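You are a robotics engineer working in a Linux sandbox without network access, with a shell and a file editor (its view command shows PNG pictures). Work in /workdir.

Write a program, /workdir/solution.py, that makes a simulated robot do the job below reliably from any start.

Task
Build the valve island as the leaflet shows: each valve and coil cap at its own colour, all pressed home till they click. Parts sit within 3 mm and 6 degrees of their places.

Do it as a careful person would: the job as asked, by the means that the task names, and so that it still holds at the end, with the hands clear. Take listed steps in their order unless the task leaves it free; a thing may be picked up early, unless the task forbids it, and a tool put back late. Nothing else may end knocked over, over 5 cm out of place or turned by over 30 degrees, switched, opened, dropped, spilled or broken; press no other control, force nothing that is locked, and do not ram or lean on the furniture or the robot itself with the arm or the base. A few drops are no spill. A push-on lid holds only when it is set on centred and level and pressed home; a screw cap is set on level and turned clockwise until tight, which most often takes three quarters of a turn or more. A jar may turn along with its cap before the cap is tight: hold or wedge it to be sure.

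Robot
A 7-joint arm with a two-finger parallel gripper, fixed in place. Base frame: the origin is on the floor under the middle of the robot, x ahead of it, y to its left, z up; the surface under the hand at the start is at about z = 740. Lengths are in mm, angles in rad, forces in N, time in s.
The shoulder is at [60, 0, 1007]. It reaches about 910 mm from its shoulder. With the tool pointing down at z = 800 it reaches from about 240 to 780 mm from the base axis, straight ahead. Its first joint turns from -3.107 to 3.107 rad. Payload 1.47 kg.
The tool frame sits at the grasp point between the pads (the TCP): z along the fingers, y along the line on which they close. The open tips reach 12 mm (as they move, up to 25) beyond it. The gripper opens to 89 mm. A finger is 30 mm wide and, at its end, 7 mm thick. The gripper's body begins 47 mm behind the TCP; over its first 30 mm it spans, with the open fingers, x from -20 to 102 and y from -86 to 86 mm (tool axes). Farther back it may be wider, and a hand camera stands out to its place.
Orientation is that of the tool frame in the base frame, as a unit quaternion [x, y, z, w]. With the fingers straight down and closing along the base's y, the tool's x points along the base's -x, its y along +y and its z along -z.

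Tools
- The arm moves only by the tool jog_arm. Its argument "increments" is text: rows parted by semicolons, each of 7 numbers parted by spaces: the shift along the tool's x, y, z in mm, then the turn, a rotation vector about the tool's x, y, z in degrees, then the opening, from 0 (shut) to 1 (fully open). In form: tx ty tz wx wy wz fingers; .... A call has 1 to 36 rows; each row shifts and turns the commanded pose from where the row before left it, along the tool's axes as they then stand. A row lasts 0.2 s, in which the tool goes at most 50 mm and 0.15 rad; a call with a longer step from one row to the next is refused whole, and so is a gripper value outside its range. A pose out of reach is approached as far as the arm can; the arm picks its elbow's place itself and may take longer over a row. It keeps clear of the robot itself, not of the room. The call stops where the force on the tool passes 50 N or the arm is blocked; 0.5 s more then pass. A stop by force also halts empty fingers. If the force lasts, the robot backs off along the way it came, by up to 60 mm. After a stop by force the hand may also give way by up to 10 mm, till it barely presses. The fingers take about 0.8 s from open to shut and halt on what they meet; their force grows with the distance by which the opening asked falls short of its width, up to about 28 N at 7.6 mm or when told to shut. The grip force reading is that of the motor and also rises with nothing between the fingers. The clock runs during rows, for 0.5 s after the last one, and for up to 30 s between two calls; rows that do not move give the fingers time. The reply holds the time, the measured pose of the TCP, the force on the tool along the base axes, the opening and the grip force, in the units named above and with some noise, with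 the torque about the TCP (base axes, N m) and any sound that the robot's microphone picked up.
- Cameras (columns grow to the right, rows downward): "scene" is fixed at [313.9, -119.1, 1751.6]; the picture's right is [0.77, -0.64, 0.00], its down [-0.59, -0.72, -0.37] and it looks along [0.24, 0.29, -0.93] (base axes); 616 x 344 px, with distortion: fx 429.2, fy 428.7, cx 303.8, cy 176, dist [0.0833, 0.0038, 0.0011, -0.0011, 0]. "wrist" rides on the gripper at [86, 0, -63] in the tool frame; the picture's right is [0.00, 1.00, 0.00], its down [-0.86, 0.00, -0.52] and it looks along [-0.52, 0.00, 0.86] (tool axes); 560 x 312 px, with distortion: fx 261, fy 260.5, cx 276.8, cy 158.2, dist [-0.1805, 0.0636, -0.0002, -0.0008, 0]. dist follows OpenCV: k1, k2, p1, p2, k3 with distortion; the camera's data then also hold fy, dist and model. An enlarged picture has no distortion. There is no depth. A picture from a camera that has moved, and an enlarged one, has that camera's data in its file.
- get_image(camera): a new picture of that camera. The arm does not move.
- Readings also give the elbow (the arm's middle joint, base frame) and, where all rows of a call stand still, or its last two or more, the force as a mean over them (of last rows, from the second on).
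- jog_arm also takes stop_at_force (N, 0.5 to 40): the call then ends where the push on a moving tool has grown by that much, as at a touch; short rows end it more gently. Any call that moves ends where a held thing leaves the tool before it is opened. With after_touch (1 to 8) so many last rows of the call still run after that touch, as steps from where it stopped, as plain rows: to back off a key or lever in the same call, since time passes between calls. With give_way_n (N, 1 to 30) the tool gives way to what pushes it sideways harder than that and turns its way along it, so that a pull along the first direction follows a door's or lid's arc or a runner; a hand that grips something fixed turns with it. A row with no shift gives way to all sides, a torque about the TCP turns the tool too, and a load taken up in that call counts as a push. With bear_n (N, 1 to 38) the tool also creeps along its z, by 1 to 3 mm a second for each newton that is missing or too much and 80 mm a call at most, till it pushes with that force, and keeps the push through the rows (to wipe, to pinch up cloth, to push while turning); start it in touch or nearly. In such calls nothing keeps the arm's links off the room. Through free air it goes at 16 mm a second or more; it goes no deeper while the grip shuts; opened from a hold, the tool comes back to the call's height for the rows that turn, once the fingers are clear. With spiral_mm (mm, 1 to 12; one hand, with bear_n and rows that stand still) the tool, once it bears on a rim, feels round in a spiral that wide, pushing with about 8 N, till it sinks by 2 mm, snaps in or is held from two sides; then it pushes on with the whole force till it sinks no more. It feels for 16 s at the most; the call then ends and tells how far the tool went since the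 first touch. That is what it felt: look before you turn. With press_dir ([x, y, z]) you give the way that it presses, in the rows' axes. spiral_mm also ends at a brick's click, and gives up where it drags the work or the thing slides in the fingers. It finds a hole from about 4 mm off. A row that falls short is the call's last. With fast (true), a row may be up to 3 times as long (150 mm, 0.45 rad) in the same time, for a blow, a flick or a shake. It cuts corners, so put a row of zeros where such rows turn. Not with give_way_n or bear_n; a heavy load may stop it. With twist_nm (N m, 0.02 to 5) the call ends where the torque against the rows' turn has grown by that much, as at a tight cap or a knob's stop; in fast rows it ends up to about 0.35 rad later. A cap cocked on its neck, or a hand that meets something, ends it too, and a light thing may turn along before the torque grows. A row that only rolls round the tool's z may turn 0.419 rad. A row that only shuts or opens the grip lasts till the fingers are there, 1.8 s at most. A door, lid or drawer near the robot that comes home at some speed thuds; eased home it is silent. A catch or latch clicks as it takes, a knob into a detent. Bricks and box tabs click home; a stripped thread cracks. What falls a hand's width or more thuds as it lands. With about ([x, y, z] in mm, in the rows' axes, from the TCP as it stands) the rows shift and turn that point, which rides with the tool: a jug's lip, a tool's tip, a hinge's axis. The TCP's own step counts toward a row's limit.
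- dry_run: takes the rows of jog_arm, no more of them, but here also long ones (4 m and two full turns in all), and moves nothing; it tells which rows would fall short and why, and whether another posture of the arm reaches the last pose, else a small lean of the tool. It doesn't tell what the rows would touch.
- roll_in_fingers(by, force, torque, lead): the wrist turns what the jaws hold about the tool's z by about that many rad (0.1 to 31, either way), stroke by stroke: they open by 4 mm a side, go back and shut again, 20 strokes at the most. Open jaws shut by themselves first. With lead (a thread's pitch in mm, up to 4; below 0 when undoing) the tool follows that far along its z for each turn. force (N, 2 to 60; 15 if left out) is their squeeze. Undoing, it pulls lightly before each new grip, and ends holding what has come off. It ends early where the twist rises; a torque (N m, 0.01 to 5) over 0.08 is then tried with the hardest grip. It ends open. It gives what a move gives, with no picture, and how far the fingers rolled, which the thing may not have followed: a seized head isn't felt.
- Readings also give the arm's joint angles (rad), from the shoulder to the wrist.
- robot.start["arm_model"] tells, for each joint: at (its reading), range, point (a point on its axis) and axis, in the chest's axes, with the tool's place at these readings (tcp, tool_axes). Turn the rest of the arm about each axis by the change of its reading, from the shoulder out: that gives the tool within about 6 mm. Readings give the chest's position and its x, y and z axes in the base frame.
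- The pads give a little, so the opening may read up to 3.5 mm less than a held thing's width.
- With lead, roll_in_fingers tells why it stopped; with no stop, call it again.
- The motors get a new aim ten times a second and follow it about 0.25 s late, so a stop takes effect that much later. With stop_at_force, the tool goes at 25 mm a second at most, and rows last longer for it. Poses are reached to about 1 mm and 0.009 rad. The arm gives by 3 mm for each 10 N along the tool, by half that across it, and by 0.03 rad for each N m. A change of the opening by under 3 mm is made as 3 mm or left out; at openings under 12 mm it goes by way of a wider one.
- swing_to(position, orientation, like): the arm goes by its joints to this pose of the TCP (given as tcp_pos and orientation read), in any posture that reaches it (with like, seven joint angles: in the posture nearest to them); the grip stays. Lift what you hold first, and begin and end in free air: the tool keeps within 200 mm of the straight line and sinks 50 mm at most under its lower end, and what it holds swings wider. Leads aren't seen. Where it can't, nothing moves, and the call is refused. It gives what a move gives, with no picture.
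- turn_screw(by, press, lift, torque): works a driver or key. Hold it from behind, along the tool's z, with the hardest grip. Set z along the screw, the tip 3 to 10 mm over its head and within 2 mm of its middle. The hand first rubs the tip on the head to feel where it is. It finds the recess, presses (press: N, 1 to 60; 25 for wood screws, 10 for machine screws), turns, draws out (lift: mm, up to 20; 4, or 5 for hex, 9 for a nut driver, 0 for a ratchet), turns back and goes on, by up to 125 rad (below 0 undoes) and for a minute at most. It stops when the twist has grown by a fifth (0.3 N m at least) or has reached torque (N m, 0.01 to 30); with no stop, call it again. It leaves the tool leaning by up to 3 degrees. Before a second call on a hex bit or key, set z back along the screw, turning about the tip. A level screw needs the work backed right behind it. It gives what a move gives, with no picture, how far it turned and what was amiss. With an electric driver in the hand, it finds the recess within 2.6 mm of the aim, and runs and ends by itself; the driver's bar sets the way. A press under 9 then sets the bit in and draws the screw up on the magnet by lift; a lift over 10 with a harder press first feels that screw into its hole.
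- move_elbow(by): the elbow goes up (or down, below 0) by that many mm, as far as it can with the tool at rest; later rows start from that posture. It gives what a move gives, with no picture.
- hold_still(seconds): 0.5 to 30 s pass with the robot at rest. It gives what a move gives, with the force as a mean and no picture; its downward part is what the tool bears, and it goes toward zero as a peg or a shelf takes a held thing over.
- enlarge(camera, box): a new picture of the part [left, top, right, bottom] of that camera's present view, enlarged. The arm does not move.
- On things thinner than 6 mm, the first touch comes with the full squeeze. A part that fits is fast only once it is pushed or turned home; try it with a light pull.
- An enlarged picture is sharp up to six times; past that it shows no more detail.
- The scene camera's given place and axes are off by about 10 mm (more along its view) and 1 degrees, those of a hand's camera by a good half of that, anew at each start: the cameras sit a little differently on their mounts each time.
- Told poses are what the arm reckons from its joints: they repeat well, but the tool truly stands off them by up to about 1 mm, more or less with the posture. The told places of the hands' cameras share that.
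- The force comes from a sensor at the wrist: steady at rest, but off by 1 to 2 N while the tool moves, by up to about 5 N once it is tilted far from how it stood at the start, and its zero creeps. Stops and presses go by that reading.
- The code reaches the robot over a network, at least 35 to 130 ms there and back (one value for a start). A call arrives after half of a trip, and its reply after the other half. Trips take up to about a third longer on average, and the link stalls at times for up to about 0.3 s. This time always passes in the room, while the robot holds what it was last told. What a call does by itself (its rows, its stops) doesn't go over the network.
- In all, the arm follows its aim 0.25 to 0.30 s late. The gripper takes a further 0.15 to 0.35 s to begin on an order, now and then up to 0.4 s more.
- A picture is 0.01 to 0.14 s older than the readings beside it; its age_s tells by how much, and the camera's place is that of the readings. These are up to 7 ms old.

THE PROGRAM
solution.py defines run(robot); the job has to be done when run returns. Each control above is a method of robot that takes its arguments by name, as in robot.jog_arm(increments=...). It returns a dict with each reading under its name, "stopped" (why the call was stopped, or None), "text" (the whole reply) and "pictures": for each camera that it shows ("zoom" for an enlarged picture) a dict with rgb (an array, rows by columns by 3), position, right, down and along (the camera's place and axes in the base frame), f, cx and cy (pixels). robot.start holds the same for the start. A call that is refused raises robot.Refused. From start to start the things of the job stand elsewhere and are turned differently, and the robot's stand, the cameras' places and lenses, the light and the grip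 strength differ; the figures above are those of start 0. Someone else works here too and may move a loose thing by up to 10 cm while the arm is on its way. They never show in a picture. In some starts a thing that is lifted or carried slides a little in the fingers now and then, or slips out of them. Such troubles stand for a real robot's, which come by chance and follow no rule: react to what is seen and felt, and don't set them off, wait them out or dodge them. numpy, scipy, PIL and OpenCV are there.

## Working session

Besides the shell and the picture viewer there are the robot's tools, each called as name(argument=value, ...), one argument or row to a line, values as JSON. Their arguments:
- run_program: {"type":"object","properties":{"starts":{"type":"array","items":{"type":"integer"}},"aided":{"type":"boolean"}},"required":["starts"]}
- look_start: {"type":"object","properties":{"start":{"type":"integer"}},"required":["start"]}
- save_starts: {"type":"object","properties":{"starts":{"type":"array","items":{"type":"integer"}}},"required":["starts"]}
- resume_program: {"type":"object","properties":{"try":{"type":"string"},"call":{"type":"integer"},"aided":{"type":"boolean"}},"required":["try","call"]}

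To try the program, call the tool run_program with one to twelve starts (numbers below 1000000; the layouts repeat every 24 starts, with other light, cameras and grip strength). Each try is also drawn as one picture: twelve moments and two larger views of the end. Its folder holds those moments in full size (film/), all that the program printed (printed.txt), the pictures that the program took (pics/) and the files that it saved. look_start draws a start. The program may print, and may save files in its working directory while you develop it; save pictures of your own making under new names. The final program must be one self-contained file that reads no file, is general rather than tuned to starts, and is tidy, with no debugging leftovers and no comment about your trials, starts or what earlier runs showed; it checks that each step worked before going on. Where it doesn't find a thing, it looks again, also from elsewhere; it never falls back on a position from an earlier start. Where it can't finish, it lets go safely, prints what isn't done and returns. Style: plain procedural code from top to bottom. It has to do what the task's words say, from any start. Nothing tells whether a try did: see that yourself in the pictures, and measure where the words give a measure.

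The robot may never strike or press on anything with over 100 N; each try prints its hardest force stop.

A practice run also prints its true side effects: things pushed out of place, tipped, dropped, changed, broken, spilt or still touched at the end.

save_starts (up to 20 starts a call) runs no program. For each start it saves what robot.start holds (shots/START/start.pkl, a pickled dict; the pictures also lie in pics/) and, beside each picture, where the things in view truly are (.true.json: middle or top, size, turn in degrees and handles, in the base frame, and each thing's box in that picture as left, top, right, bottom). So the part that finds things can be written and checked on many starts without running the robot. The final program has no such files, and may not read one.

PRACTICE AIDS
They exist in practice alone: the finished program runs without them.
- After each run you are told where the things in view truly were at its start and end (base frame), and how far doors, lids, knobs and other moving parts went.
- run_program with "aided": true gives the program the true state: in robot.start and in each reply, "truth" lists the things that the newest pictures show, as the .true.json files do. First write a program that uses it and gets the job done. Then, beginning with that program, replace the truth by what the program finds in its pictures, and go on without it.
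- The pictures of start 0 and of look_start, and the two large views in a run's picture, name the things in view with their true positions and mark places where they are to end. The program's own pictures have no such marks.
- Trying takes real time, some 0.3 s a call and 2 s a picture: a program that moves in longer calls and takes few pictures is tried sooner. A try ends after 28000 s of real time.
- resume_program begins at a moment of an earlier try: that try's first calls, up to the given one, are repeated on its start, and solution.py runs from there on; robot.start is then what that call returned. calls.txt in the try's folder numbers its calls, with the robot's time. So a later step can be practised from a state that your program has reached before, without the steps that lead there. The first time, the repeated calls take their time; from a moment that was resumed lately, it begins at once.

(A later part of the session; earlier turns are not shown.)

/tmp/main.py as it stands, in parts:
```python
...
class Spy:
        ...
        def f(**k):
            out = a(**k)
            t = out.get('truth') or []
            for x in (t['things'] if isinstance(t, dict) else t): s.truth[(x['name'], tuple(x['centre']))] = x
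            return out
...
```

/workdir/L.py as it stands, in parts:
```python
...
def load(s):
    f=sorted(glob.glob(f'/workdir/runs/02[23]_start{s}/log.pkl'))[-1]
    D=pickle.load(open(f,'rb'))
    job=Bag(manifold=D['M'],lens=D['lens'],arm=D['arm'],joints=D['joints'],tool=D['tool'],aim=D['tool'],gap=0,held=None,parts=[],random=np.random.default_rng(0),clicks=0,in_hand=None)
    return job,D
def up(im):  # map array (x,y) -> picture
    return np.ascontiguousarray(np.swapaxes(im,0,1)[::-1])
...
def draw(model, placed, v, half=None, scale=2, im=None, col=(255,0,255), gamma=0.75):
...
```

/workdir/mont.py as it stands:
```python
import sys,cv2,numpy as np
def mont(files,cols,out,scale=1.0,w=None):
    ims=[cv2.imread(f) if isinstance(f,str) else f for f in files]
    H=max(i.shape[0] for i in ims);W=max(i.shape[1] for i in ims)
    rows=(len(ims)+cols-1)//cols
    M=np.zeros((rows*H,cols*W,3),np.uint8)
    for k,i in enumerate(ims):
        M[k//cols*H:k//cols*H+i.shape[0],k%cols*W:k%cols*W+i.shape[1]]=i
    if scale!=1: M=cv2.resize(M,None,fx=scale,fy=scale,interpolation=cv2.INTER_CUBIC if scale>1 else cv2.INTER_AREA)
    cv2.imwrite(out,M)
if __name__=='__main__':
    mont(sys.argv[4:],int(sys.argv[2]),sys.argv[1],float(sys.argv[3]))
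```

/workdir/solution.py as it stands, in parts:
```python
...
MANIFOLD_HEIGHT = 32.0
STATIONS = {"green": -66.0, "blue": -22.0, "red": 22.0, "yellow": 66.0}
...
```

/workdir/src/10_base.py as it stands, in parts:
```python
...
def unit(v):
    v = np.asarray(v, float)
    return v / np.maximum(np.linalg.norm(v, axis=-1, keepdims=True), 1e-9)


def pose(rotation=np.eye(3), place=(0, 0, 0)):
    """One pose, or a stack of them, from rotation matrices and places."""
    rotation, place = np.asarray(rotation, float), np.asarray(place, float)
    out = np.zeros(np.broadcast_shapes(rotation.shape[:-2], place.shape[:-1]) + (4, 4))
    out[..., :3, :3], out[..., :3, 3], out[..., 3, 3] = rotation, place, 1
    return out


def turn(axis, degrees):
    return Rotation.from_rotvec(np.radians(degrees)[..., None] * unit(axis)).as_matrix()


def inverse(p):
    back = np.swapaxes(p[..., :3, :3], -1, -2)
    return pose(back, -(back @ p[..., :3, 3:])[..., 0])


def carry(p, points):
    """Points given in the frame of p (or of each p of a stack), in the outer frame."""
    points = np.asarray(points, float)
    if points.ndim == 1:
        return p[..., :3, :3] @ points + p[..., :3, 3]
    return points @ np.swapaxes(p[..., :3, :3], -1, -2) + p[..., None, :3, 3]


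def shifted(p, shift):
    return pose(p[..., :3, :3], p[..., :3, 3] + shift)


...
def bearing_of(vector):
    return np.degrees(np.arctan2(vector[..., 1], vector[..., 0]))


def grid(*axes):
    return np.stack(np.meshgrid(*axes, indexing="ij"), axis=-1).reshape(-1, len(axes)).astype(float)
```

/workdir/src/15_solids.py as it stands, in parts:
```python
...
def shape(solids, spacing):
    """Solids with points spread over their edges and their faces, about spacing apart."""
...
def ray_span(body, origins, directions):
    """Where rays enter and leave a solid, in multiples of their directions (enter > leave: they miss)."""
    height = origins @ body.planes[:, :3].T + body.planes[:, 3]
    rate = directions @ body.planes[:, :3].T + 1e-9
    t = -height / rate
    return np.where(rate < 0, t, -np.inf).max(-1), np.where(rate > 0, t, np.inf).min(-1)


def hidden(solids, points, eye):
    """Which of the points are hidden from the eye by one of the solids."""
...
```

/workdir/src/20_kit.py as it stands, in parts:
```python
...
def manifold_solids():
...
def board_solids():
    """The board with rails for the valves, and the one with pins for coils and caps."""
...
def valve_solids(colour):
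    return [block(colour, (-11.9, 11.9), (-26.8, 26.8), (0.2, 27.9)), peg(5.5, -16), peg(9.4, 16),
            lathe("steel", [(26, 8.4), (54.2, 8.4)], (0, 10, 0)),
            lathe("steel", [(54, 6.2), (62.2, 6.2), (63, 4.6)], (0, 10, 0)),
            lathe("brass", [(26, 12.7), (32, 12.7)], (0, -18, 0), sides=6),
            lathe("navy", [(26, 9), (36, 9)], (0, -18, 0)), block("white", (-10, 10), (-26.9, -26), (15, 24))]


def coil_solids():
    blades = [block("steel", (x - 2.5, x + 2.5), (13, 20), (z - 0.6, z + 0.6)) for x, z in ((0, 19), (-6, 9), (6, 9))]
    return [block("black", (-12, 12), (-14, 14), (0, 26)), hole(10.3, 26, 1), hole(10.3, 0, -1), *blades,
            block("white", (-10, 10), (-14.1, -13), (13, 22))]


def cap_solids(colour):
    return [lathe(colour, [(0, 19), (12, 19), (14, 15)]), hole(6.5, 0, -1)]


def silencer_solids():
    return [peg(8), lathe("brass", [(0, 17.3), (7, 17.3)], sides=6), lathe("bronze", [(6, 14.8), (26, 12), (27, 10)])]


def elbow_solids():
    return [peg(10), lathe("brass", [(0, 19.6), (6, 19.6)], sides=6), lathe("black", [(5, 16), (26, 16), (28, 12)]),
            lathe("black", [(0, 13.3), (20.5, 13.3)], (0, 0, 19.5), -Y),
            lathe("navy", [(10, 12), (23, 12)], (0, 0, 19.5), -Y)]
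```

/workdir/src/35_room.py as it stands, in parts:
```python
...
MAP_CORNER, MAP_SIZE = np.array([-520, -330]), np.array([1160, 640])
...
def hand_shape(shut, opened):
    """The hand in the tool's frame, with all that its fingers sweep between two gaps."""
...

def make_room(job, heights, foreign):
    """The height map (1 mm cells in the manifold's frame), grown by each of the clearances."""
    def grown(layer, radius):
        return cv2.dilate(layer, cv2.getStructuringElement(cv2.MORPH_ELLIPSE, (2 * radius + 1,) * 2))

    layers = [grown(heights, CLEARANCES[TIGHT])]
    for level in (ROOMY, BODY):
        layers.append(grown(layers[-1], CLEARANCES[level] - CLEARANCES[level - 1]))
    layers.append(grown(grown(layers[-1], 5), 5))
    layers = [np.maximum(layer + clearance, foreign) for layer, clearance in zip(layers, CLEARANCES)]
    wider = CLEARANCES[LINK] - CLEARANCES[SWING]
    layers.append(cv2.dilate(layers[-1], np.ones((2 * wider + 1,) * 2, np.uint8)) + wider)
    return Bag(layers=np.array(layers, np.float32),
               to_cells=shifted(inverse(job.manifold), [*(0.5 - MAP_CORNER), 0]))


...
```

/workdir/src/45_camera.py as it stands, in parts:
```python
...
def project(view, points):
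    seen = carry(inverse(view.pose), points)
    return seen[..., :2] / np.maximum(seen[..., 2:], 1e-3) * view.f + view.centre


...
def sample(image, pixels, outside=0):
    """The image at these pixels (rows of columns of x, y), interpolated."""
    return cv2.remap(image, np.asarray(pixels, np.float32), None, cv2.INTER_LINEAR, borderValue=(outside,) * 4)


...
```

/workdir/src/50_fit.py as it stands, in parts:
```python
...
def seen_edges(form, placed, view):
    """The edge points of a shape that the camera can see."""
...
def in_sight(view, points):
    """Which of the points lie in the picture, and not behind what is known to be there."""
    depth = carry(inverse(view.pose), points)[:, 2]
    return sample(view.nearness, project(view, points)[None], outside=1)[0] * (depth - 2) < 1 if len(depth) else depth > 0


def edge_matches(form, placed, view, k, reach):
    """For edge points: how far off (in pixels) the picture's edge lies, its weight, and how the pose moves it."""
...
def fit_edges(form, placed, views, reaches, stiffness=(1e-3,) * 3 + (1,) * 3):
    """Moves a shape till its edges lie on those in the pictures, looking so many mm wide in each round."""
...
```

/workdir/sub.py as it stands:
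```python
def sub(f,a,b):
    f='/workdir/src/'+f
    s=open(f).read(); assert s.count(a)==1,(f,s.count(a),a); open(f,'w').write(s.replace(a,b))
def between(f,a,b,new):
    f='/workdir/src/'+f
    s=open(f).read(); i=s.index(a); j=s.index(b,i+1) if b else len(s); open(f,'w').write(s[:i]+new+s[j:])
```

```bash
cd /workdir && cat > src/48_paint.py <<'E'


# ---------------------------------------------------------------- colours, and what a picture should show

# For each material: its colour beside the table's, how widely its shade varies, and how much it gleams.
LOOKS = {"table": ((80, 100, 93), 0.3, 0.002), "board": ((68, 65, 71), 0.4, 0.02), "white": ((150, 150, 148), 0.5, 0.02),
         "steel": ((135, 135, 135), 0.9, 0.05), "brass": ((115, 90, 42), 0.9, 0.05), "bronze": ((110, 78, 42), 0.5, 0.02),
         "black": ((22, 22, 24), 0.6, 0.04), "hole": ((9, 9, 10), 0.6, 0.003), "navy": ((20, 36, 95), 0.6, 0.02),
         "green": ((30, 100, 48), 0.6, 0.03), "blue": ((35, 72, 160), 0.6, 0.03), "red": ((145, 30, 30), 0.6, 0.03),
         "yellow": ((170, 140, 28), 0.6, 0.03), "hand": ((30, 30, 30), 0.8, 0.02)}
MATERIALS = list(LOOKS)
BINS = (24, 40, 40)


def tint(colours):
    """Red and blue against green; it hardly changes with the shade."""
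    log = np.log(np.asarray(colours, np.float32) + 8)
    return log[..., ::2] - log[..., 1:2]


def colour_bins(colours):
    light = np.log(colours.mean(-1) / 8 + 1) * 6.6
    tints = np.arcsinh(tint(colours) / 0.15) * 6.3 + 20
    return np.ravel_multi_index([v.astype(int) for v in (light, tints[..., 0], tints[..., 1])], BINS, mode="clip")


@cache
def likelihoods():
    """For each material, the log of the chance that it shows as each bin of colours."""
    random, tables = np.random.default_rng(0), []
    for colour, spread, gleam in LOOKS.values():
        shade, white = np.exp(random.standard_t(5, (2, 50000, 1)) * [[[spread]], [[1.2]]])
        linear = shade * (np.array(colour) / 100) ** 2.2 + gleam * white
        shown = np.minimum(100 * linear ** (1 / 2.2), 255) * random.normal(1, 0.015, linear.shape)
        counts = np.bincount(colour_bins(shown), minlength=np.prod(BINS)).reshape(BINS)
        tables.append(ndimage.gaussian_filter(counts / len(shown), 0.9).ravel())
    return np.log(tables + 0.05 * (np.mean(tables, axis=0) + 1 / np.prod(BINS))).astype(np.float32)


def develop(job, view):
    """Evens out a picture's colour cast and exposure, by the table and the boards in it, and finds its edges."""
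    colours = cv2.GaussianBlur(view.rgb.astype(np.float32), (0, 0), 0.7) * job.balance.astype(np.float32)
    few, ratios = colours[::4, ::4].reshape(-1, 3), [np.ones(50)]
    for material in ("table", "board"):
        colour = LOOKS[material][0]
        ratios.append(colour[1] / few[np.linalg.norm(tint(few) - tint(colour), axis=1) < 0.04, 1])
    colours *= np.median(np.concatenate(ratios))
    smooth = cv2.GaussianBlur(colours / 100, (0, 0), 0.7)
    gx, gy = cv2.Sobel(smooth, -1, 1, 0, scale=1 / 8), cv2.Sobel(smooth, -1, 0, 1, scale=1 / 8)
    view.edges = np.dstack([(gx * gx - gy * gy).mean(2), (2 * gx * gy).mean(2)])
    view.bins = colour_bins(colours).astype(np.int32)
    view.colours = colours
    return view


def window_of(view, points):
    pixels = project(view, points)
    (left, top), (right, bottom) = np.clip([pixels.min(0), pixels.max(0) + 2], 0, view.bins.shape[::-1]).astype(int)
    return np.s_[top:bottom, left:right]


def paint(view, solids, placed, nearness, materials):
    """Draws solids into two layers over a view: one holds 1 / depth, the other the material's index."""
    to_own = inverse(placed) @ view.pose
    for body in solids:
        rows, columns = window = window_of(view, carry(placed, body.corners))
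        heights = body.planes[:, :3] @ to_own[:3, 3] + body.planes[:, 3]
        if nearness[window].size and heights.max() > 0:
            a, b, c = (-body.planes[:, :3] @ to_own[:3, :3] / heights[:, None]).T[..., None, None].astype(np.float32)
            x, y = (((np.r_[span] - centre) / view.f).astype(np.float32) for span, centre in zip((columns, rows), view.centre))
            crossings = a * x + (b * y[:, None] + c)
            enter, leave = crossings[heights > 0].min(0), crossings[heights < 0].max(0, initial=0)
            hit = (enter > leave) & (enter > nearness[window])
            nearness[window][hit], materials[window][hit] = enter[hit], MATERIALS.index(body.material)


def imagine(view, things):
    """Notes with a view how near the given things and the fingers are, and how well they explain its colours."""
    view.nearness, view.materials = np.zeros(view.bins.shape, np.float32), np.zeros(view.bins.shape, np.uint8)
    gap = round(view.gap)
    for solids, placed in [(hand_shape(gap, gap).fingers, view.tool), *things]:
        paint(view, solids, placed, view.nearness, view.materials)
    view.explained = likelihoods()[view.materials, view.bins]
    return view


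def gain(view, material, where):
    """How much better than the imagined scene a material explains some pixels (indices into the flat picture)."""
    table = likelihoods()
    return np.clip(table.take(material * table.shape[1] + view.bins.take(where)) - view.explained.take(where), -2, 3)
E
python3 - <<'E'
from sub import *
between('50_fit.py','def edge_field','def seen_edges','')
E
cat > src/55_table.py <<'E'


# ---------------------------------------------------------------- the table, the boards and all that is foreign

def floor_plan(job, views, layer_of, height, cell):
    """A layer of each view, as it falls on the map at this height over the table (nan: not in sight)."""
    cells = grid(*(np.arange(0, size, cell) for size in MAP_SIZE)) + MAP_CORNER
    points = carry(job.manifold, np.c_[cells, np.full(len(cells), height - MANIFOLD_HEIGHT)])
    plans = []
    for view in views:
        layer = np.where(view.materials == MATERIALS.index("hand"), np.nan, layer_of(view)).astype(np.float32)
        plans.append(sample(layer, project(view, points).reshape(*MAP_SIZE // cell, 2), outside=np.nan))
    return np.array(plans)


def mean_of(plans):
    return np.nansum(plans, axis=0) / np.maximum(np.isfinite(plans).sum(0), 1)


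def colour_balance(job, views):
    """The gains that give the table in front of the manifold its usual colour."""
    points = carry(job.manifold, grid(range(-120, 121, 10), range(-200, -60, 10), [-MANIFOLD_HEIGHT]))
    colours = np.concatenate([sample(view.rgb, project(view, points)[None])[0] for view in views]).astype(float)
    colours = colours[colours.min(1) > 45]
    return np.array(LOOKS["table"][0]) / (np.median(colours / colours[:, 1:2], axis=0) * np.median(colours[:, 1]))


def likeliest(view, *materials):
    """Where one of these materials is what a picture most likely shows."""
    return np.isin(likelihoods().argmax(0), [MATERIALS.index(m) for m in materials]).take(view.bins)


def find_boards(job, views):
    """The boards' solids and poses, by their dark plates and their white rails and pins."""
    cell = 2
    plate = mean_of(floor_plan(job, views, lambda view: likeliest(view, "board"), 9, cell)).astype(np.float32)
    white = mean_of(floor_plan(job, views, lambda view: likeliest(view, "white", "steel"), 18, cell)).astype(np.float32)
    found = []
    for solids in board_solids():
        best = (0.9, None)
        for angle in range(0, 360, 3):
            marks = np.zeros((2, 151, 151), np.float32)
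            for k, body in enumerate(solids):
                mark = footprint(carry(pose(turn(Z, angle)), body.corners) / cell + 75, marks[0].shape)
                marks[min(k, 1)] += mark / mark.sum() / (len(solids) - 1 if k else 1)
            score = cv2.filter2D(plate, -1, marks[0]) + cv2.filter2D(white, -1, marks[1])
            if score.max() > best[0]:
                place = np.array(np.unravel_index(score.argmax(), score.shape)) * cell + MAP_CORNER
                best = (score.max(), pose(turn(Z, angle), (*place, -MANIFOLD_HEIGHT)))
        DEBUG('board', best[0])
        if best[1] is not None:
            plate *= 1 - footprint((carry(best[1], solids[0].corners)[:, :2] - MAP_CORNER) / cell, plate.shape)
            found.append((solids, fit_edges(shape(solids, 4), job.manifold @ best[1], views, (6, 5, 4, 3, 3, 2),
                                            stiffness=(1, 1, 1e7, 1e11, 1e11, 1))))
    return found


def footprint(corners, size):
    """The cells of a map that a convex set of corners (given in cells) covers."""
    outline = cv2.convexHull(np.round(corners[:, 1::-1] * 16).astype(np.int32))
    return cv2.fillConvexPoly(np.zeros(size, np.uint8), outline, 1, shift=4)


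def bare_table(job, views):
    """The map's cells that show as bare table; what no picture shows counts like the nearest that one does."""
    plans = floor_plan(job, views, lambda view: likeliest(view, "table"), 0, 1)
    nearest = ndimage.distance_transform_edt(np.isnan(plans).all(0), return_distances=False, return_indices=True)
    return cv2.medianBlur((plans > 0.9).any(0).astype(np.uint8), 5)[tuple(nearest)]
E
cat > t1.py <<'E'
from L import *
def DEBUG(*a): print(*[np.round(x,2) if isinstance(x,float) else x for x in a],end=' ')
ims=[]
MS=manifold_solids()
for s in range(24):
    job,D=load(s); t0=time.time()
    V=D['tiles']; job.balance=colour_balance(job,V)
    for v in V: imagine(develop(job,v),[(MS,job.manifold)])
    t1=time.time()
    boards=find_boards(job,V); t2=time.time()
    for name,(so,P) in zip(('valve board','coil board'),boards):
        t=[t for t in D['truth'] if t['name']==name][0]; print((P[:2,3]-t['centre'][:2]).round(1),round((bearing_of(P[:3,0])-t['yaw']+180)%360-180,1),end=' ')
    bare=bare_table(job,V); print(s,round(t1-t0,1),round(t2-t1,1),round(time.time()-t2,1))
    ims.append(cv2.cvtColor(up(bare*255),cv2.COLOR_GRAY2BGR))
mont(ims,4,'v/a.png',0.35)
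E
python3 t1.py
```

```text
board 1.2782495
board 1.3500443
[1.5 0.5] 0.0 [ 0.4 -0.4] 0.2 0 0.6 4.1 1.5
board 1.4173985
board 1.3793147
[ 0.9 -0.6] 0.0 [-0.  -0.5] 0.4 1 0.4 4.2 0.7
board 1.4862646
board 1.3862989
[-0.  -0.2] 0.2 [-0.4 -0.3] -0.2 2 0.4 4.1 0.9
board 1.3056079
board 1.4052693
[-0.1 -0.4] -0.5 [-0.4 -0.3] -0.0 3 0.4 4.3 0.7
board 1.5950128
board 1.4028459
[-0.  -0.3] 0.2 [-0.2 -0.1] 0.0 4 0.4 3.8 0.7
board 1.4612603
board 1.3720185
[-0.4  0.7] 0.5 [ 0.2 -0.2] 0.1 5 0.5 4.0 0.7
board 1.5115544
board 1.2991413
[-0.6  0.3] -0.4 [-0.7 -0.1] 0.0 6 0.5 4.0 1.2
board 1.627343
board 1.3966745
[-0.7 -0.7] -0.0 [-1.5 -0.1] -0.3 7 0.5 4.1 1.2
board 1.4553344
board 1.3197702
[-0.8 -0.2] 0.1 [-1.  -0.1] -0.0 8 0.5 4.8 1.0
board 1.4540615
board 1.416225
[-0.1 -0.2] 0.1 [0.4 0.3] 0.0 9 0.5 4.5 0.8
board 1.5365593
board 1.2628816
[-0.8 -1. ] 0.3 [-0.9 -0.3] -0.0 10 0.5 4.1 0.9
board 1.5428815
board 1.335239
[ 1.1 -0.4] -0.5 [ 0.1 -0.6] -0.4 11 0.5 4.3 0.8
board 1.6286182
board 1.5436738
[-0.4 -0.2] -0.2 [-0.5 -0.1] 0.0 12 0.5 4.0 0.8
board 1.4562246
board 1.3715565
[-0.3  0.7] -0.2 [ 0.2 -0.4] 0.0 13 0.5 4.1 0.7
board 1.0777898
board 1.4927847
[ 0.  -0.1] 0.0 [-0.4 -0. ] -0.4 14 0.5 4.1 0.8
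board 1.4884667
board 1.4089212
[-0.8 -1.3] -0.6 [-1.1  0.3] 0.0 15 0.5 4.1 0.7
board 1.6262487
board 1.3973787
[ 0.3 -0.1] -0.1 [ 0.4 -0.4] -0.5 16 0.4 3.8 0.8
board 1.570587
board 1.4380769
[ 0.6 -0.8] 0.0 [-0.9 -1.4] -0.5 17 0.5 4.0 0.7
board 1.356416
board 1.39739
[-0.1  2. ] -0.1 [0.3 0.9] -0.0 18 0.5 4.1 0.7
board 1.3612759
board 1.3176899
[ 0.2 -0.3] 0.1 [-0.1  0.3] -0.0 19 0.5 4.1 0.7
board 1.5869964
board 1.5120306
[-0.9 -0. ] -0.0 [-0.4  0.1] 0.1 20 0.5 4.4 0.7
board 1.5253732
board 1.2564495
[-0.7 -1.7] -0.1 [-1.6 -0.6] -0.2 21 0.4 4.1 0.9
board 1.5614426
board 1.3372703
[0.4 0.3] -0.3 [ 0.6 -0.1] -0.1 22 0.5 4.1 0.8
board 1.2664776
board 1.5016115
[ 0.9 -2. ] -1.0 [ 0.1 -0.8] -0.1 23 0.5 3.6 0.7
```

View /workdir/v/a.png

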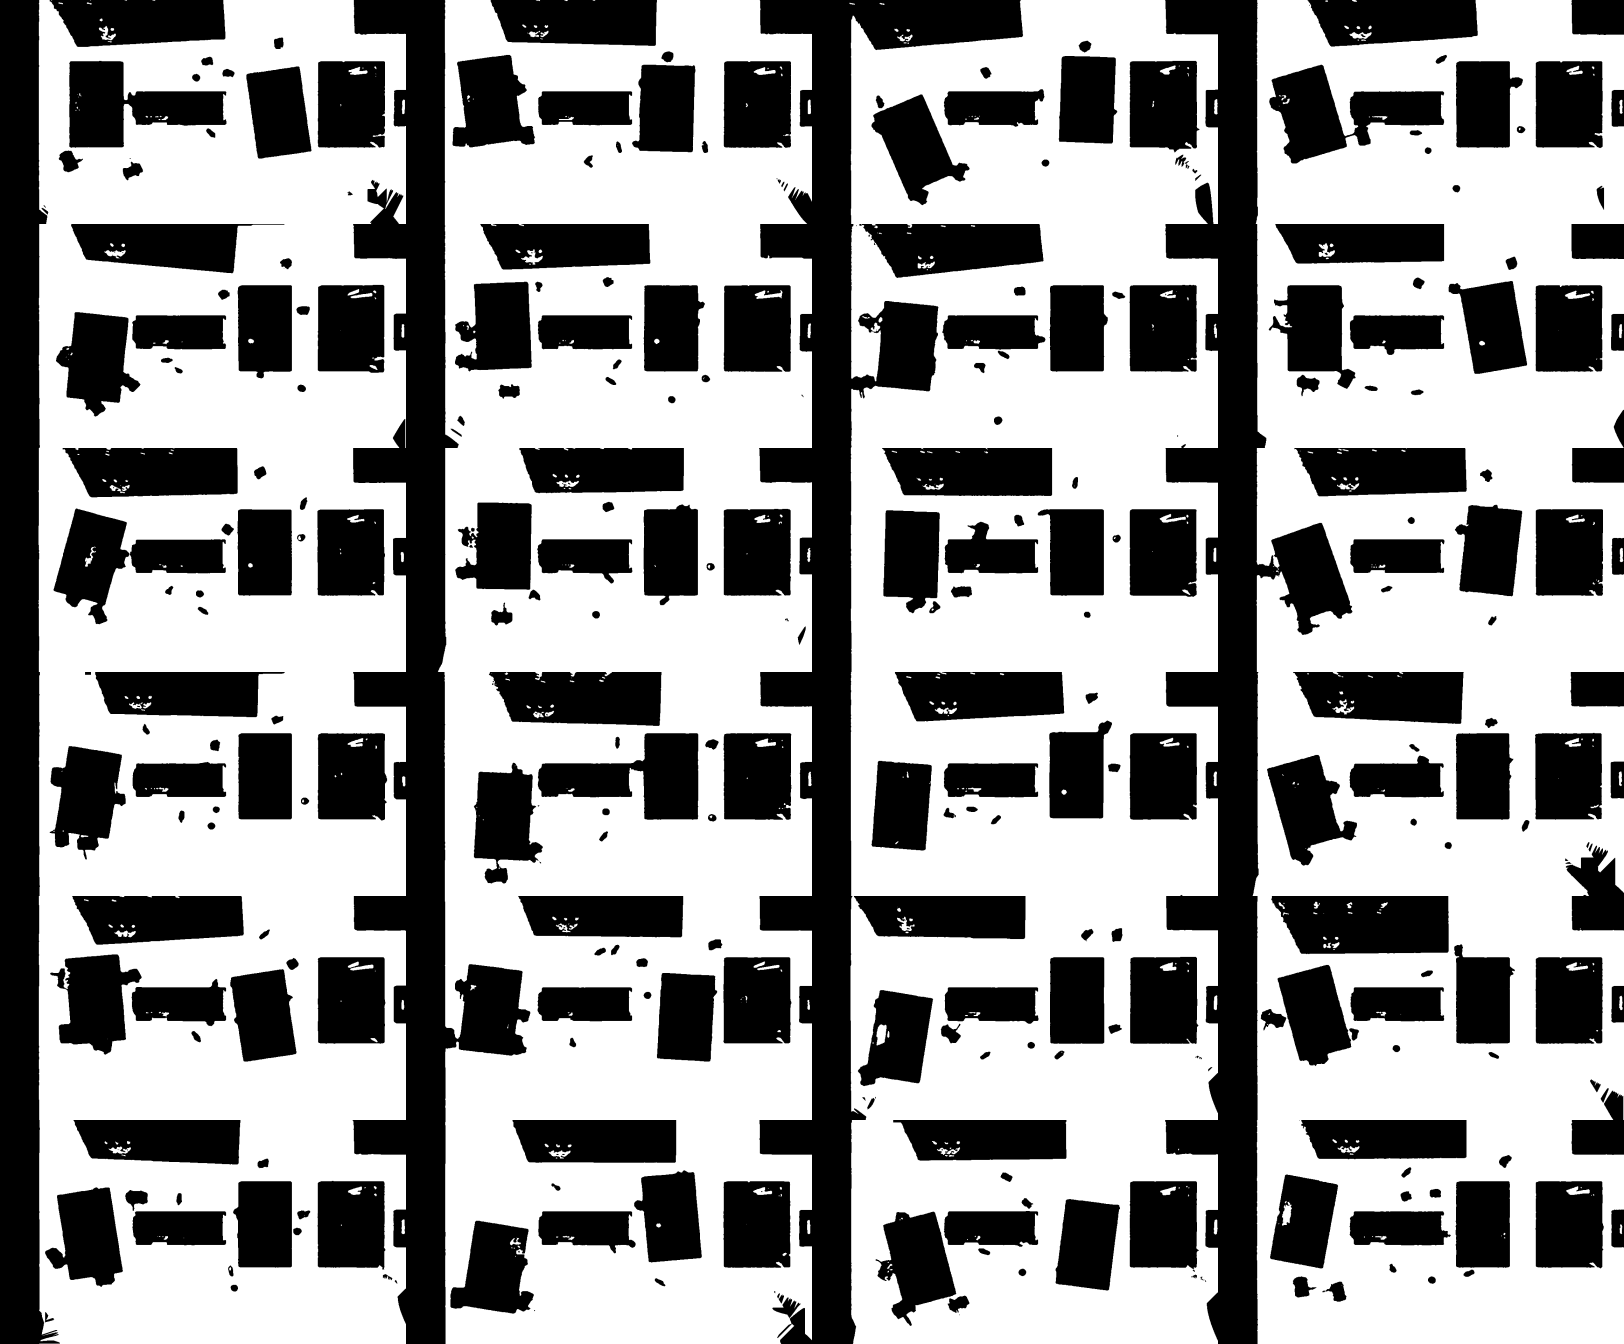

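```bash
cd /workdir && python3 - <<'E'
from sub import *
between('55_table.py','def bare_table',None,'''def foreign_ground(job, views):
    """The map's cells under large things that are not of this kit, such as a wall or the leaflet.

    A cell that no picture shows counts like the nearest one that does.
    """
    plans = floor_plan(job, views, lambda view: likeliest(view, "table"), 0, 1)
    unseen = ndimage.maximum_filter(np.isnan(plans).all(0), 15)
    nearest = ndimage.distance_transform_edt(unseen, return_distances=False, return_indices=True)
    covered = ndimage.binary_fill_holes(ndimage.median_filter(~(plans > 0.9).any(0), 5))[tuple(nearest)]
    own = ndimage.maximum_filter(height_map(job, job.fixtures) > -MANIFOLD_HEIGHT, 9)
    return ndimage.grey_opening(ndimage.grey_closing(covered & ~own, 9), 65)
''')
sub('48_paint.py','''    view.explained =''','''    view.nearness[[0, -1]] = view.nearness[:, [0, -1]] = 1
    view.explained =''')
sub('35_room.py','''def make_room(''','''def footprint(corners, size):
    """The cells of a map that a convex set of corners (given in cells) covers."""
    outline = cv2.convexHull(np.round(corners[:, 1::-1] * 16).astype(np.int32))
    return cv2.fillConvexPoly(np.zeros(size, np.uint8), outline, 1, shift=4)


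def height_map(job, things):
    """The heights of things (solids and their pose) in the manifold's frame, in cells of 1 mm."""
    heights = np.full(MAP_SIZE, -MANIFOLD_HEIGHT, np.float32)
    for solids, placed in things:
        to_map = shifted(inverse(job.manifold) @ placed, [*-MAP_CORNER, 0])
        for body in solids:
            corners = carry(to_map, body.corners)
            low, high = np.clip([corners.min(0)[:2], corners.max(0)[:2] + 2], 0, MAP_SIZE).astype(int)
            cells = grid(*map(range, low, high), [0])
            enter, leave = ray_span(body, carry(inverse(to_map), cells), to_map[2, :3])
            window = heights[low[0]:high[0], low[1]:high[1]]
            np.maximum(window, np.where(enter < leave, leave, -np.inf).reshape(window.shape), out=window)
    return heights


def make_room(''')
between('55_table.py','def footprint','def foreign_ground','')
E
cat > src/60_search.py <<'E'


# ---------------------------------------------------------------- finding the parts

DIRECTIONS = unit(np.random.default_rng(0).normal(size=(300, 3)))
CUBE_TURNS = Rotation.create_group("O").as_matrix()


def make_kind(name, solids, core, lookalikes):
    """What the search needs to know of a kind of part; core is the solid that catches the eye."""
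    form = shape(solids, 1.0)
    rough = shape(solids, form.radius / 13)
    faces, middle = rough.faces, (solids[core].corners.min(0) + solids[core].corners.max(0)) / 2
    shown = [faces.area * np.maximum(0, faces.normal @ d) * ~hidden(solids, faces.at, 1e4 * d) for d in DIRECTIONS]
    return Bag(name=name, solids=solids, form=form, rough=rough, shown=np.array(shown, np.float32), middle=middle,
               core=solids[core], lookalikes=pose(lookalikes, middle - lookalikes @ middle),
               materials=np.array([MATERIALS.index(body.material) for body in solids])[faces.solid])


def make_kinds():
    rolls = turn(Z, np.arange(0, 60, 15))
    flips = turn(X, np.array([0, 180]))
    kinds = [make_kind("coil", coil_solids(), 0, CUBE_TURNS), make_kind("elbow", elbow_solids(), 2, CUBE_TURNS),
             make_kind("silencer", silencer_solids(), 2, np.concatenate([flip @ rolls for flip in flips]))]
    for colour in STATIONS:
        kinds += [make_kind(f"{colour} valve", valve_solids(colour), 0, CUBE_TURNS),
                  make_kind(f"{colour} cap", cap_solids(colour), 0, np.concatenate([flips, turn(X, np.array([90, 270])), turn(Y, np.array([90, 270]))]))]
    return {kind.name: kind for kind in kinds}


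def pixel_indices(view, x, y, z):
    """Indices into the flat picture for points in the camera's frame, and which of the points are in sight."""
    height, width = view.bins.shape
    scale = np.float32(view.f) / np.maximum(z, 1)
    u = np.clip(x * scale + np.float32(view.centre[0] + 0.5), 0, width - 1).astype(np.int32)
    v = np.clip(y * scale + np.float32(view.centre[1] + 0.5), 0, height - 1).astype(np.int32)
    where = v * width + u
    return where, view.nearness.take(where) * (np.maximum(z, 4) - 2) < 1


def rough_scores(kind, poses, views):
    """How well the colours of a part in each of many poses explain the views."""
    points = np.c_[kind.rough.faces.at, np.ones(len(kind.materials))].T.astype(np.float32)
    total = np.zeros(len(poses))
    for view in views:
        to_camera = inverse(view.pose) @ poses
        shown = kind.shown[((inverse(to_camera)[:, :3, 3] - kind.middle) @ DIRECTIONS.T).argmax(1)]
        where, visible = pixel_indices(view, *np.swapaxes(to_camera[:, :3], 0, 1).astype(np.float32) @ points)
        total += (shown * visible * gain(view, kind.materials, where)).sum(1)
    return total


def climb(job, kind, poses, views, steps):
    """Improves poses by random trials of a falling size (in mm), and thins them out. The best comes first."""
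    for step, keep in steps:
        shifts, twists = job.random.normal(size=(2, len(poses) * 24, 3)) * step * job.random.random((2, len(poses) * 24, 1))
        turns = Rotation.from_rotvec(twists / kind.form.radius * 1.5).as_matrix()
        moves = pose(turns, kind.middle - turns @ kind.middle + shifts).reshape(len(poses), -1, 4, 4)
        moves[:, 0] = np.eye(4)
        trials = poses[:, None] @ moves
        scores = rough_scores(kind, trials.reshape(-1, 4, 4), views).reshape(len(poses), -1)
        order = np.argsort(-scores.max(1))[:keep]
        poses = trials[order, scores.argmax(1)[order]]
    return poses


def judge(kind, placed, views):
    """How well a pose explains the views: a score to rank poses by, and the shares of colours and edges that fit."""
    area = fitting = colour_score = length = matched = 0.0
    for view in views:
        scale = np.linalg.norm(view.pose[:3, 3] - carry(placed, kind.middle)) / view.f
        nearness, materials = view.nearness / np.float32(1.004), np.full(view.bins.shape, -1, np.int8)
        paint(view, kind.solids, placed, nearness, materials)
        where = np.flatnonzero(materials >= 0)
        gains = gain(view, materials.take(where).astype(int), where) * scale ** 2
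        area, fitting, colour_score = area + len(where) * scale ** 2, fitting + (gains > 0).sum() * scale ** 2, colour_score + gains.sum()
        k = seen_edges(kind.form, placed, view)
        if len(k):
            m = edge_matches(kind.form, placed, view, k, max(3, int(1.5 / scale)))
            length, matched = length + m.length.sum() * scale, matched + m.length @ m.merit * scale
    return Bag(pose=placed, score=colour_score + 8 * (matched - 0.35 * length), area=area,
               colours=fitting / max(area, 1), edges=matched / max(length, 1))


def settle(job, kind, placed, views):
    """The best fit among a pose and those that look like it."""
    rivals = climb(job, kind, placed @ kind.lookalikes, views, [(3, 24), (3, 16), (2, 12), (2, 8), (1, 8), (1, 6)])
    fits = [judge(kind, fit_edges(kind.form, p, views, (3, 2.5, 2, 1.5, 1.2, 1)), views) for p in [placed, *rivals]]
    return max(fits, key=lambda fit: fit.score)


def fit_at(job, kind, point, views):
    """The best fit of a part whose core lies near a point."""
    turns = Rotation.random(2000, job.random).as_matrix()
    poses = pose(turns, point - turns @ kind.middle)
    poses = poses[np.argsort(-rough_scores(kind, poses, views))[:40]]
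    best = climb(job, kind, poses, views, [(6, 40), (6, 30), (5, 20), (4, 14), (4, 10), (3, 6), (3, 4), (2, 3), (2, 2), (1, 1)])
    return settle(job, kind, best[0], views)


def likely_places(kind, views, points, count):
    """Those of the points where most of the views show a patch of the colour of a part's core."""
    size = np.sort(np.ptp(kind.core.corners, axis=0))[1]
    total, seen = np.zeros((2, len(points)))
    for view in views:
        everywhere = np.arange(view.bins.size).reshape(view.bins.shape)
        patches = np.maximum(gain(view, MATERIALS.index(kind.core.material), everywhere), -0.5)
        width = int(0.7 * size * view.f / np.linalg.norm(view.pose[:3, 3] - points, axis=1).min()) | 1
        patches = cv2.blur(cv2.blur(patches, (width,) * 2), (width,) * 2)
        where, visible = pixel_indices(view, *carry(inverse(view.pose), points).T)
        total, seen = total + visible * patches.take(where), seen + visible
    merit, places = total / (seen + 1), []
    while len(places) < count and merit.max() > 0.1:
        if places and merit.max() < 0.4 * top:
            break
        top = top if places else merit.max()
        places.append(points[merit.argmax()])
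        merit[np.linalg.norm((points - places[-1])[:, :2], axis=1) < 25] = 0
    return places


def best_views(views, point, count=5):
    """Views that show a point well, each from another place."""
    chosen = []
    for view in sorted(views, key=lambda v: np.abs(project(v, point) / v.bins.shape[::-1] - 0.5).max()):
        apart = all(np.linalg.norm(view.pose[:3, 3] - other.pose[:3, 3]) > 10 for other in chosen)
        if apart and in_sight(view, point[None])[0]:
            chosen.append(view)
    return sorted(chosen, key=lambda v: np.linalg.norm(v.pose[:3, 3] - point) / v.f)[:count]


def find_part(job, kind, views, points):
    """The best fit of a part near one of the points, or None."""
    fits = []
    for place in likely_places(kind, views, points, 3):
        chosen = best_views(views, place)
        if len(chosen) > 1:
            fits.append(fit_at(job, kind, place, chosen))
            fits[-1].score /= len(chosen)
            fits[-1].views = chosen
    return max(fits, key=lambda fit: fit.score, default=None)
E
cat > survey_test.py <<'E'
from L import *
def DEBUG(*a): pass
import L; L.DEBUG=DEBUG
K=make_kinds(); MS=manifold_solids()
ORDER=[f'{c} valve' for c in STATIONS]+['coil']*4+['elbow']+['silencer']*2+[f'{c} cap' for c in STATIONS]
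def tname(n): return {'coil':'solenoid coil','elbow':'inlet elbow','silencer':'bronze silencer'}.get(n,n.replace(' cap',' coil cap'))
for s in map(int,sys.argv[1:]):
    job,D=load(s); t0=time.time()
    V=D['tiles']; job.balance=colour_balance(job,V)
    for v in V: imagine(develop(job,v),[(MS,job.manifold)])
    job.fixtures=[(MS,job.manifold)]+find_boards(job,V)
    job.foreign=foreign_ground(job,V)
    cells=grid(*(np.arange(0,n,4) for n in MAP_SIZE)).astype(int); cells=cells[~job.foreign[tuple(cells.T)]]
    H=height_map(job,job.fixtures)
    pts=np.concatenate([carry(job.manifold,np.c_[cells+MAP_CORNER,H[tuple(cells.T)]+h]) for h in (8,16,26)])
    things=list(job.fixtures); out=[]; ims=[]; line=f'{s}:'
    for v in V: imagine(v,things)
    for n in ORDER:
        k=K[n]; f=find_part(job,k,V,pts)
        if f is None: line+=f' {n} MISSING;'; continue
        c=carry(f.pose,k.form.middle)
        T=[t for t in D['truth'] if t['name']==tname(n)]
        t=min(T,key=lambda t:np.linalg.norm(c-t['centre'])) if T else None
        tilt=np.degrees(np.arccos(f.pose[2,2]))
        e=np.linalg.norm(c-t['centre']) if t else -1; dt=tilt-t['tilt'] if t else 0
        dy=(bearing_of(f.pose[:3,0])-t['yaw']+180)%360-180 if t else 0
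        if n.endswith('cap') or n=='silencer' or abs(f.pose[2,0])>.9: dy=0
        if e>4 or abs(dt)>12 or abs(dy)>12: line+=f' [{n} e{e:.0f} tilt {tilt:.0f}/{t["tilt"]} dy{dy:.0f} c{f.colours:.2f} e{f.edges:.2f}]'
        out.append(Bag(name=n,pose=f.pose,colours=f.colours,edges=f.edges,score=f.score,truth=t,e=e,dt=dt,dy=dy))
        ims+=[draw(k.form,f.pose,v,80,scale=160/(2.2*k.form.radius*v.f/np.linalg.norm(v.pose[:3,3]-c))) for v in f.views[:2]]
        things.append((k.solids,f.pose))
        for v in V:
            paint(v,k.solids,f.pose,v.nearness,v.materials); v.explained=likelihoods()[v.materials,v.bins]
    print(line,f'{time.time()-t0:.0f}s',flush=True)
    mont(ims,10,f'v/s{s}.png')
    pickle.dump(dict(parts=out,boards=[f[1] for f in job.fixtures[1:]],foreign=job.foreign,balance=job.balance),open(f'fits/{s}.pkl','wb'))
E
mkdir -p fits; OMP_NUM_THREADS=1 python3 -m cProfile -s cumtime survey_test.py 20 | head -40
```

```text
20: [coil e280 tilt 85/0 dy0 c0.97 e0.26] [coil e247 tilt 67/0 dy38 c1.00 e0.29] [coil e259 tilt 148/0 dy-97 c0.82 e0.18] [elbow e477 tilt 47/95 dy-109 c0.66 e0.27] [blue cap e0 tilt 13/0 dy0 c1.00 e0.54] [red cap e1 tilt 20/0 dy0 c0.94 e0.49] [yellow cap e1 tilt 16/0 dy0 c0.98 e0.59] 21s
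         5215507 function calls (5197728 primitive calls) in 23.939 seconds

   Ordered by: cumulative time

   ncalls  tottime  percall  cumtime  percall filename:lineno(function)
    539/1    0.005    0.000   23.940   23.940 {built-in method builtins.exec}
        1    0.320    0.320   23.940   23.940 survey_test.py:1(<module>)
       15    0.001    0.000   14.610    0.974 60_search.py:132(find_part)
       38    0.016    0.000   12.311    0.324 60_search.py:92(fit_at)
       38    0.003    0.000    9.042    0.238 60_search.py:85(settle)
      268    0.191    0.001    5.688    0.021 50_fit.py:42(fit_edges)
        1    0.150    0.150    4.275    4.275 55_table.py:33(find_boards)
      646    0.737    0.001    3.979    0.006 60_search.py:41(rough_scores)
     6450    0.188    0.000    3.494    0.001 15_solids.py:70(hidden)
     7224    1.138    0.000    3.442    0.000 50_fit.py:21(edge_matches)
   201710    3.239    0.000    3.239    0.000 {method 'reduce' of 'numpy.ufunc' objects}
    34957    1.546    0.000    3.211    0.000 15_solids.py:62(ray_span)
      480    3.177    0.007    3.177    0.007 {filter2D}
       76    0.135    0.002    3.096    0.041 60_search.py:53(climb)
     3150    0.225    0.000    3.090    0.001 50_fit.py:5(seen_edges)
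      266    0.106    0.000    2.616    0.010 60_search.py:67(judge)
       15    0.279    0.019    2.236    0.149 60_search.py:101(likely_places)
        1    0.001    0.001    1.856    1.856 60_search.py:20(make_kinds)
       11    0.024    0.002    1.820    0.165 60_search.py:9(make_kind)
     2808    1.069    0.000    1.781    0.001 60_search.py:31(pixel_indices)
       72    0.004    0.000    1.755    0.024 __init__.py:1(<module>)
    15722    1.691    0.000    1.691    0.000 {method 'take' of 'numpy.ndarray' objects}
     3816    0.345    0.000    1.617    0.000 48_paint.py:88(gain)
    28686    0.759    0.000    1.560    0.000 45_camera.py:10(project)
    71178    0.368    0.000    1.289    0.000 _linalg.py:2623(norm)
    74053    1.088    0.000    1.210    0.000 10_base.py:43(carry)
     1512    0.359    0.000    1.178    0.001 48_paint.py:62(paint)
        3    0.034    0.011    1.147    0.382 55_table.py:5(floor_plan)
    67342    0.039    0.000    1.069    0.000 {method 'max' of 'numpy.ndarray' objects}
    67451    0.020    0.000    1.031    0.000 _methods.py:41(_amax)
    51660    0.026    0.000    0.897    0.000 {method 'min' of 'numpy.ndarray' objects}
        1    0.013    0.013    0.873    0.873 55_table.py:58(foreign_ground)
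    51769    0.015    0.000    0.872    0.000 _methods.py:45(_amin)
    51149    0.270    0.000    0.781    0.000 10_base.py:38(inverse)
```

View /workdir/v/s20.png

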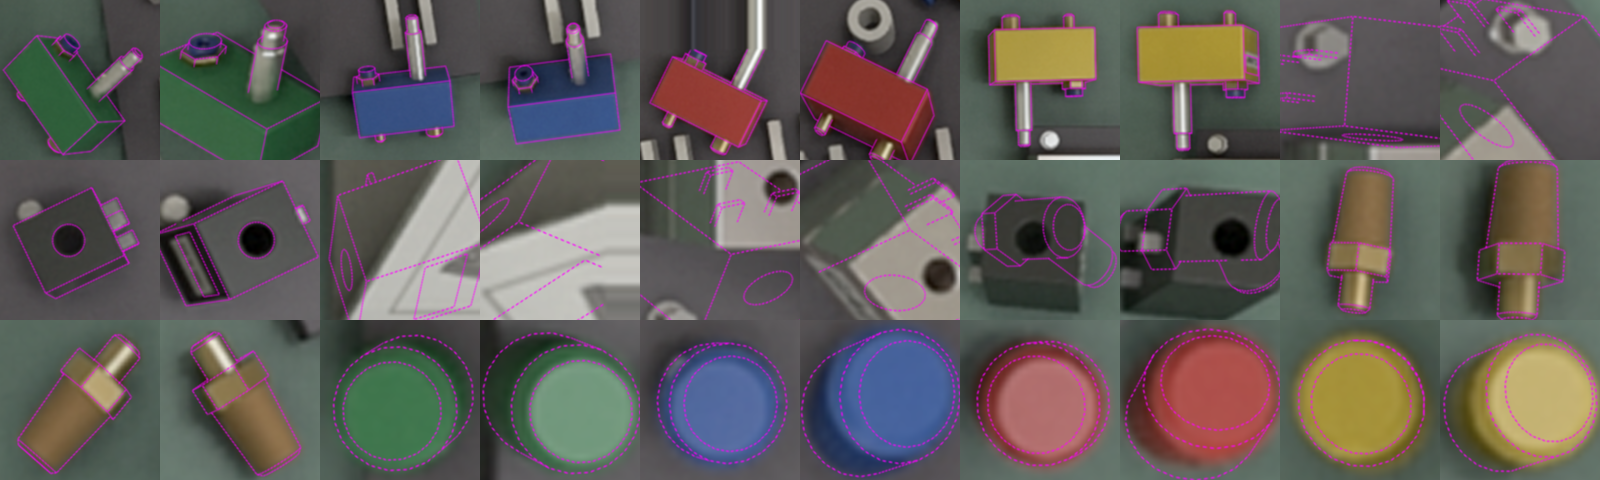

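```bash
cd /workdir && python3 - <<'E'
s=open('survey_test.py').read()
s=s.replace("cells=cells[~job.foreign[tuple(cells.T)]]","cells=cells[~ndimage.maximum_filter(job.foreign,13)[tuple(cells.T)]&(np.abs(cells[:,0]+MAP_CORNER[0])<440)]")
open('survey_test.py','w').write(s)
E
cat > par.sh <<'E'
#!/bin/bash
# par.sh script args... : splits args over two processes
f=$1; shift; a=(); b=(); i=0
for x in "$@"; do if ((i%2)); then b+=($x); else a+=($x); fi; i=$((i+1)); done
export OMP_NUM_THREADS=1 OPENBLAS_NUM_THREADS=1
python3 $f "${a[@]}" > /tmp/pa.txt 2>&1 & python3 $f "${b[@]}" > /tmp/pb.txt 2>&1; wait; cat /tmp/pa.txt /tmp/pb.txt
E
chmod +x par.sh; time ./par.sh survey_test.py $(seq 0 23) | sed -E 's/ \[[a-z]+ cap e[0-2] tilt [12]?[0-9]\/0[^]]*\]//g' | sort -n
```

```text
0: [yellow valve e27 tilt 174/0 dy-0 c0.95 e0.66] [coil e521 tilt 108/0 dy139 c0.99 e0.23] [coil e501 tilt 118/0 dy-173 c1.00 e0.16] [elbow e181 tilt 105/94 dy-55 c0.98 e0.28] 20s
1: [green valve e22 tilt 54/64 dy178 c0.83 e0.24] [red valve e27 tilt 177/0 dy-1 c0.88 e0.62] [coil e4 tilt 9/0 dy2 c0.90 e0.56] [coil e122 tilt 91/0 dy118 c1.00 e0.14] 20s
2: [coil e135 tilt 107/0 dy-27 c1.00 e0.12] [coil e419 tilt 118/0 dy73 c1.00 e0.21] [coil e4 tilt 166/0 dy1 c0.83 e0.38] [elbow e523 tilt 73/91 dy0 c0.70 e0.23] 19s
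3: [red valve e15 tilt 95/89 dy161 c0.75 e0.23] [yellow valve e27 tilt 172/0 dy-2 c0.93 e0.49] [coil e4 tilt 76/0 dy0 c0.77 e0.35] [coil e4 tilt 16/0 dy-176 c0.77 e0.38] [coil e145 tilt 107/23 dy84 c0.92 e0.20] [coil e83 tilt 51/23 dy67 c0.99 e0.15] [elbow e133 tilt 113/94 dy42 c0.97 e0.18] 21s
4: [coil e3 tilt 179/0 dy180 c0.68 e0.51] [coil e76 tilt 115/0 dy143 c1.00 e0.10] [coil e56 tilt 97/0 dy0 c0.98 e0.13] [elbow e430 tilt 64/180 dy-41 c0.66 e0.26] 21s
5: [coil e3 tilt 179/0 dy179 c0.80 e0.58] [coil e5 tilt 170/0 dy-179 c0.80 e0.50] [coil e127 tilt 35/0 dy-75 c0.94 e0.12] [coil e493 tilt 69/0 dy128 c0.99 e0.20] [elbow e299 tilt 110/180 dy0 c0.96 e0.17] 19s
6: [red valve e632 tilt 137/90 dy-127 c0.53 e0.27] [yellow valve e26 tilt 164/0 dy-3 c0.91 e0.39] [coil e517 tilt 118/0 dy-176 c0.99 e0.23] [coil e115 tilt 82/0 dy108 c0.99 e0.19] [coil e128 tilt 94/0 dy125 c0.96 e0.23] [coil e3 tilt 173/0 dy-179 c0.79 e0.53] [elbow e244 tilt 63/94 dy-60 c0.79 e0.37] [green cap e4 tilt 55/138 dy0 c1.00 e0.54] [yellow cap e2 tilt 59/0 dy0 c0.98 e0.48] 18s
7: [red valve e9 tilt 88/102 dy105 c0.79 e0.22] [coil e3 tilt 178/0 dy179 c0.81 e0.56] [coil e498 tilt 122/0 dy124 c0.99 e0.17] [coil e135 tilt 70/0 dy93 c0.99 e0.19] [coil e4 tilt 2/0 dy1 c0.66 e0.62] [elbow e169 tilt 140/180 dy161 c0.98 e0.29] [silencer e355 tilt 165/94 dy0 c0.82 e0.46] 19s
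8: [red valve e2 tilt 77/90 dy0 c0.79 e0.35] [coil e138 tilt 62/0 dy137 c0.98 e0.19] [coil e549 tilt 62/90 dy148 c1.00 e0.14] [coil e5 tilt 85/90 dy0 c0.70 e0.45] [elbow e560 tilt 84/180 dy0 c0.94 e0.15] 19s
9: [yellow valve e25 tilt 162/0 dy3 c0.91 e0.36] [coil e3 tilt 88/0 dy0 c0.81 e0.29] [coil e489 tilt 62/0 dy-2 c1.00 e0.20] [coil e513 tilt 42/0 dy11 c1.00 e0.15] [elbow e341 tilt 106/94 dy0 c0.97 e0.12] 17s
10: [coil e3 tilt 179/0 dy180 c0.90 e0.53] [coil e152 tilt 138/0 dy46 c1.00 e0.16] [coil e4 tilt 10/0 dy2 c0.83 e0.52] 18s
11: [red valve e15 tilt 102/90 dy-80 c0.78 e0.30] [coil e128 tilt 111/0 dy-138 c0.99 e0.17] [coil e123 tilt 66/0 dy-137 c1.00 e0.13] 16s
12: [red valve e5 tilt 69/64 dy0 c0.88 e0.47] [coil e166 tilt 60/0 dy-49 c1.00 e0.15] [elbow e201 tilt 14/180 dy142 c0.72 e0.24] 17s
13: [red valve e27 tilt 162/0 dy-179 c0.81 e0.38] [coil e58 tilt 90/0 dy-129 c0.98 e0.17] [coil e6 tilt 16/0 dy-171 c0.64 e0.37] [coil e5 tilt 6/0 dy-0 c0.79 e0.53] [coil e80 tilt 97/0 dy0 c0.99 e0.10] [elbow e342 tilt 64/67 dy98 c0.84 e0.25] 17s
14: [blue valve e28 tilt 175/0 dy179 c0.84 e0.46] [coil e86 tilt 99/0 dy156 c1.00 e0.13] [coil e90 tilt 101/0 dy28 c1.00 e0.14] [elbow e519 tilt 13/94 dy136 c0.74 e0.26] 17s
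15: [coil e4 tilt 98/0 dy0 c0.75 e0.44] [coil e3 tilt 168/0 dy179 c0.69 e0.54] [coil e491 tilt 64/10 dy166 c1.00 e0.23] [coil e154 tilt 113/0 dy45 c0.98 e0.16] [elbow e51 tilt 88/180 dy-73 c0.78 e0.24] 17s
16: [coil e3 tilt 2/0 dy178 c0.82 e0.46] [coil e91 tilt 53/90 dy171 c1.00 e0.13] [coil e577 tilt 117/0 dy-97 c1.00 e0.16] 20s
17: [red valve e12 tilt 92/90 dy0 c0.76 e0.29] [coil e89 tilt 126/0 dy90 c0.98 e0.11] [coil e580 tilt 61/0 dy22 c1.00 e0.10] [coil e576 tilt 70/0 dy14 c1.00 e0.15] [elbow e488 tilt 15/180 dy49 c0.75 e0.32] 17s
18: [coil e3 tilt 180/0 dy-0 c0.68 e0.54] [coil e7 tilt 163/0 dy170 c0.65 e0.42] [coil e656 tilt 75/0 dy28 c1.00 e0.14] [coil e607 tilt 118/0 dy-105 c1.00 e0.20] [elbow e614 tilt 16/94 dy-93 c0.66 e0.24] 18s
19: [coil e100 tilt 52/0 dy-10 c1.00 e0.17] [coil e3 tilt 179/0 dy-2 c0.70 e0.49] [coil e116 tilt 41/0 dy140 c1.00 e0.12] 18s
20: [coil e117 tilt 121/0 dy-49 c0.97 e0.15] [elbow e8 tilt 111/95 dy112 c0.89 e0.34] 18s
21: [coil e4 tilt 175/0 dy177 c0.90 e0.55] [coil e161 tilt 84/0 dy-77 c1.00 e0.14] [elbow e340 tilt 108/180 dy0 c0.97 e0.10] 20s
22: [green valve e390 tilt 137/90 dy128 c0.59 e0.18] [coil e125 tilt 122/0 dy174 c0.98 e0.15] [coil e78 tilt 95/0 dy8 c1.00 e0.09] [elbow e208 tilt 85/91 dy-49 c0.95 e0.23] green cap MISSING; [blue cap e1 tilt 103/0 dy0 c0.94 e0.43] 15s
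23: [red valve e27 tilt 177/0 dy-1 c0.71 e0.59] [coil e158 tilt 96/0 dy-1 c0.99 e0.17] [coil e129 tilt 35/0 dy115 c0.90 e0.23] [elbow e435 tilt 104/180 dy100 c0.97 e0.15] [green cap e4 tilt 15/180 dy0 c0.83 e0.44] 18s
real	3m41.578s
user	7m6.639s
sys	0m3.893s
```

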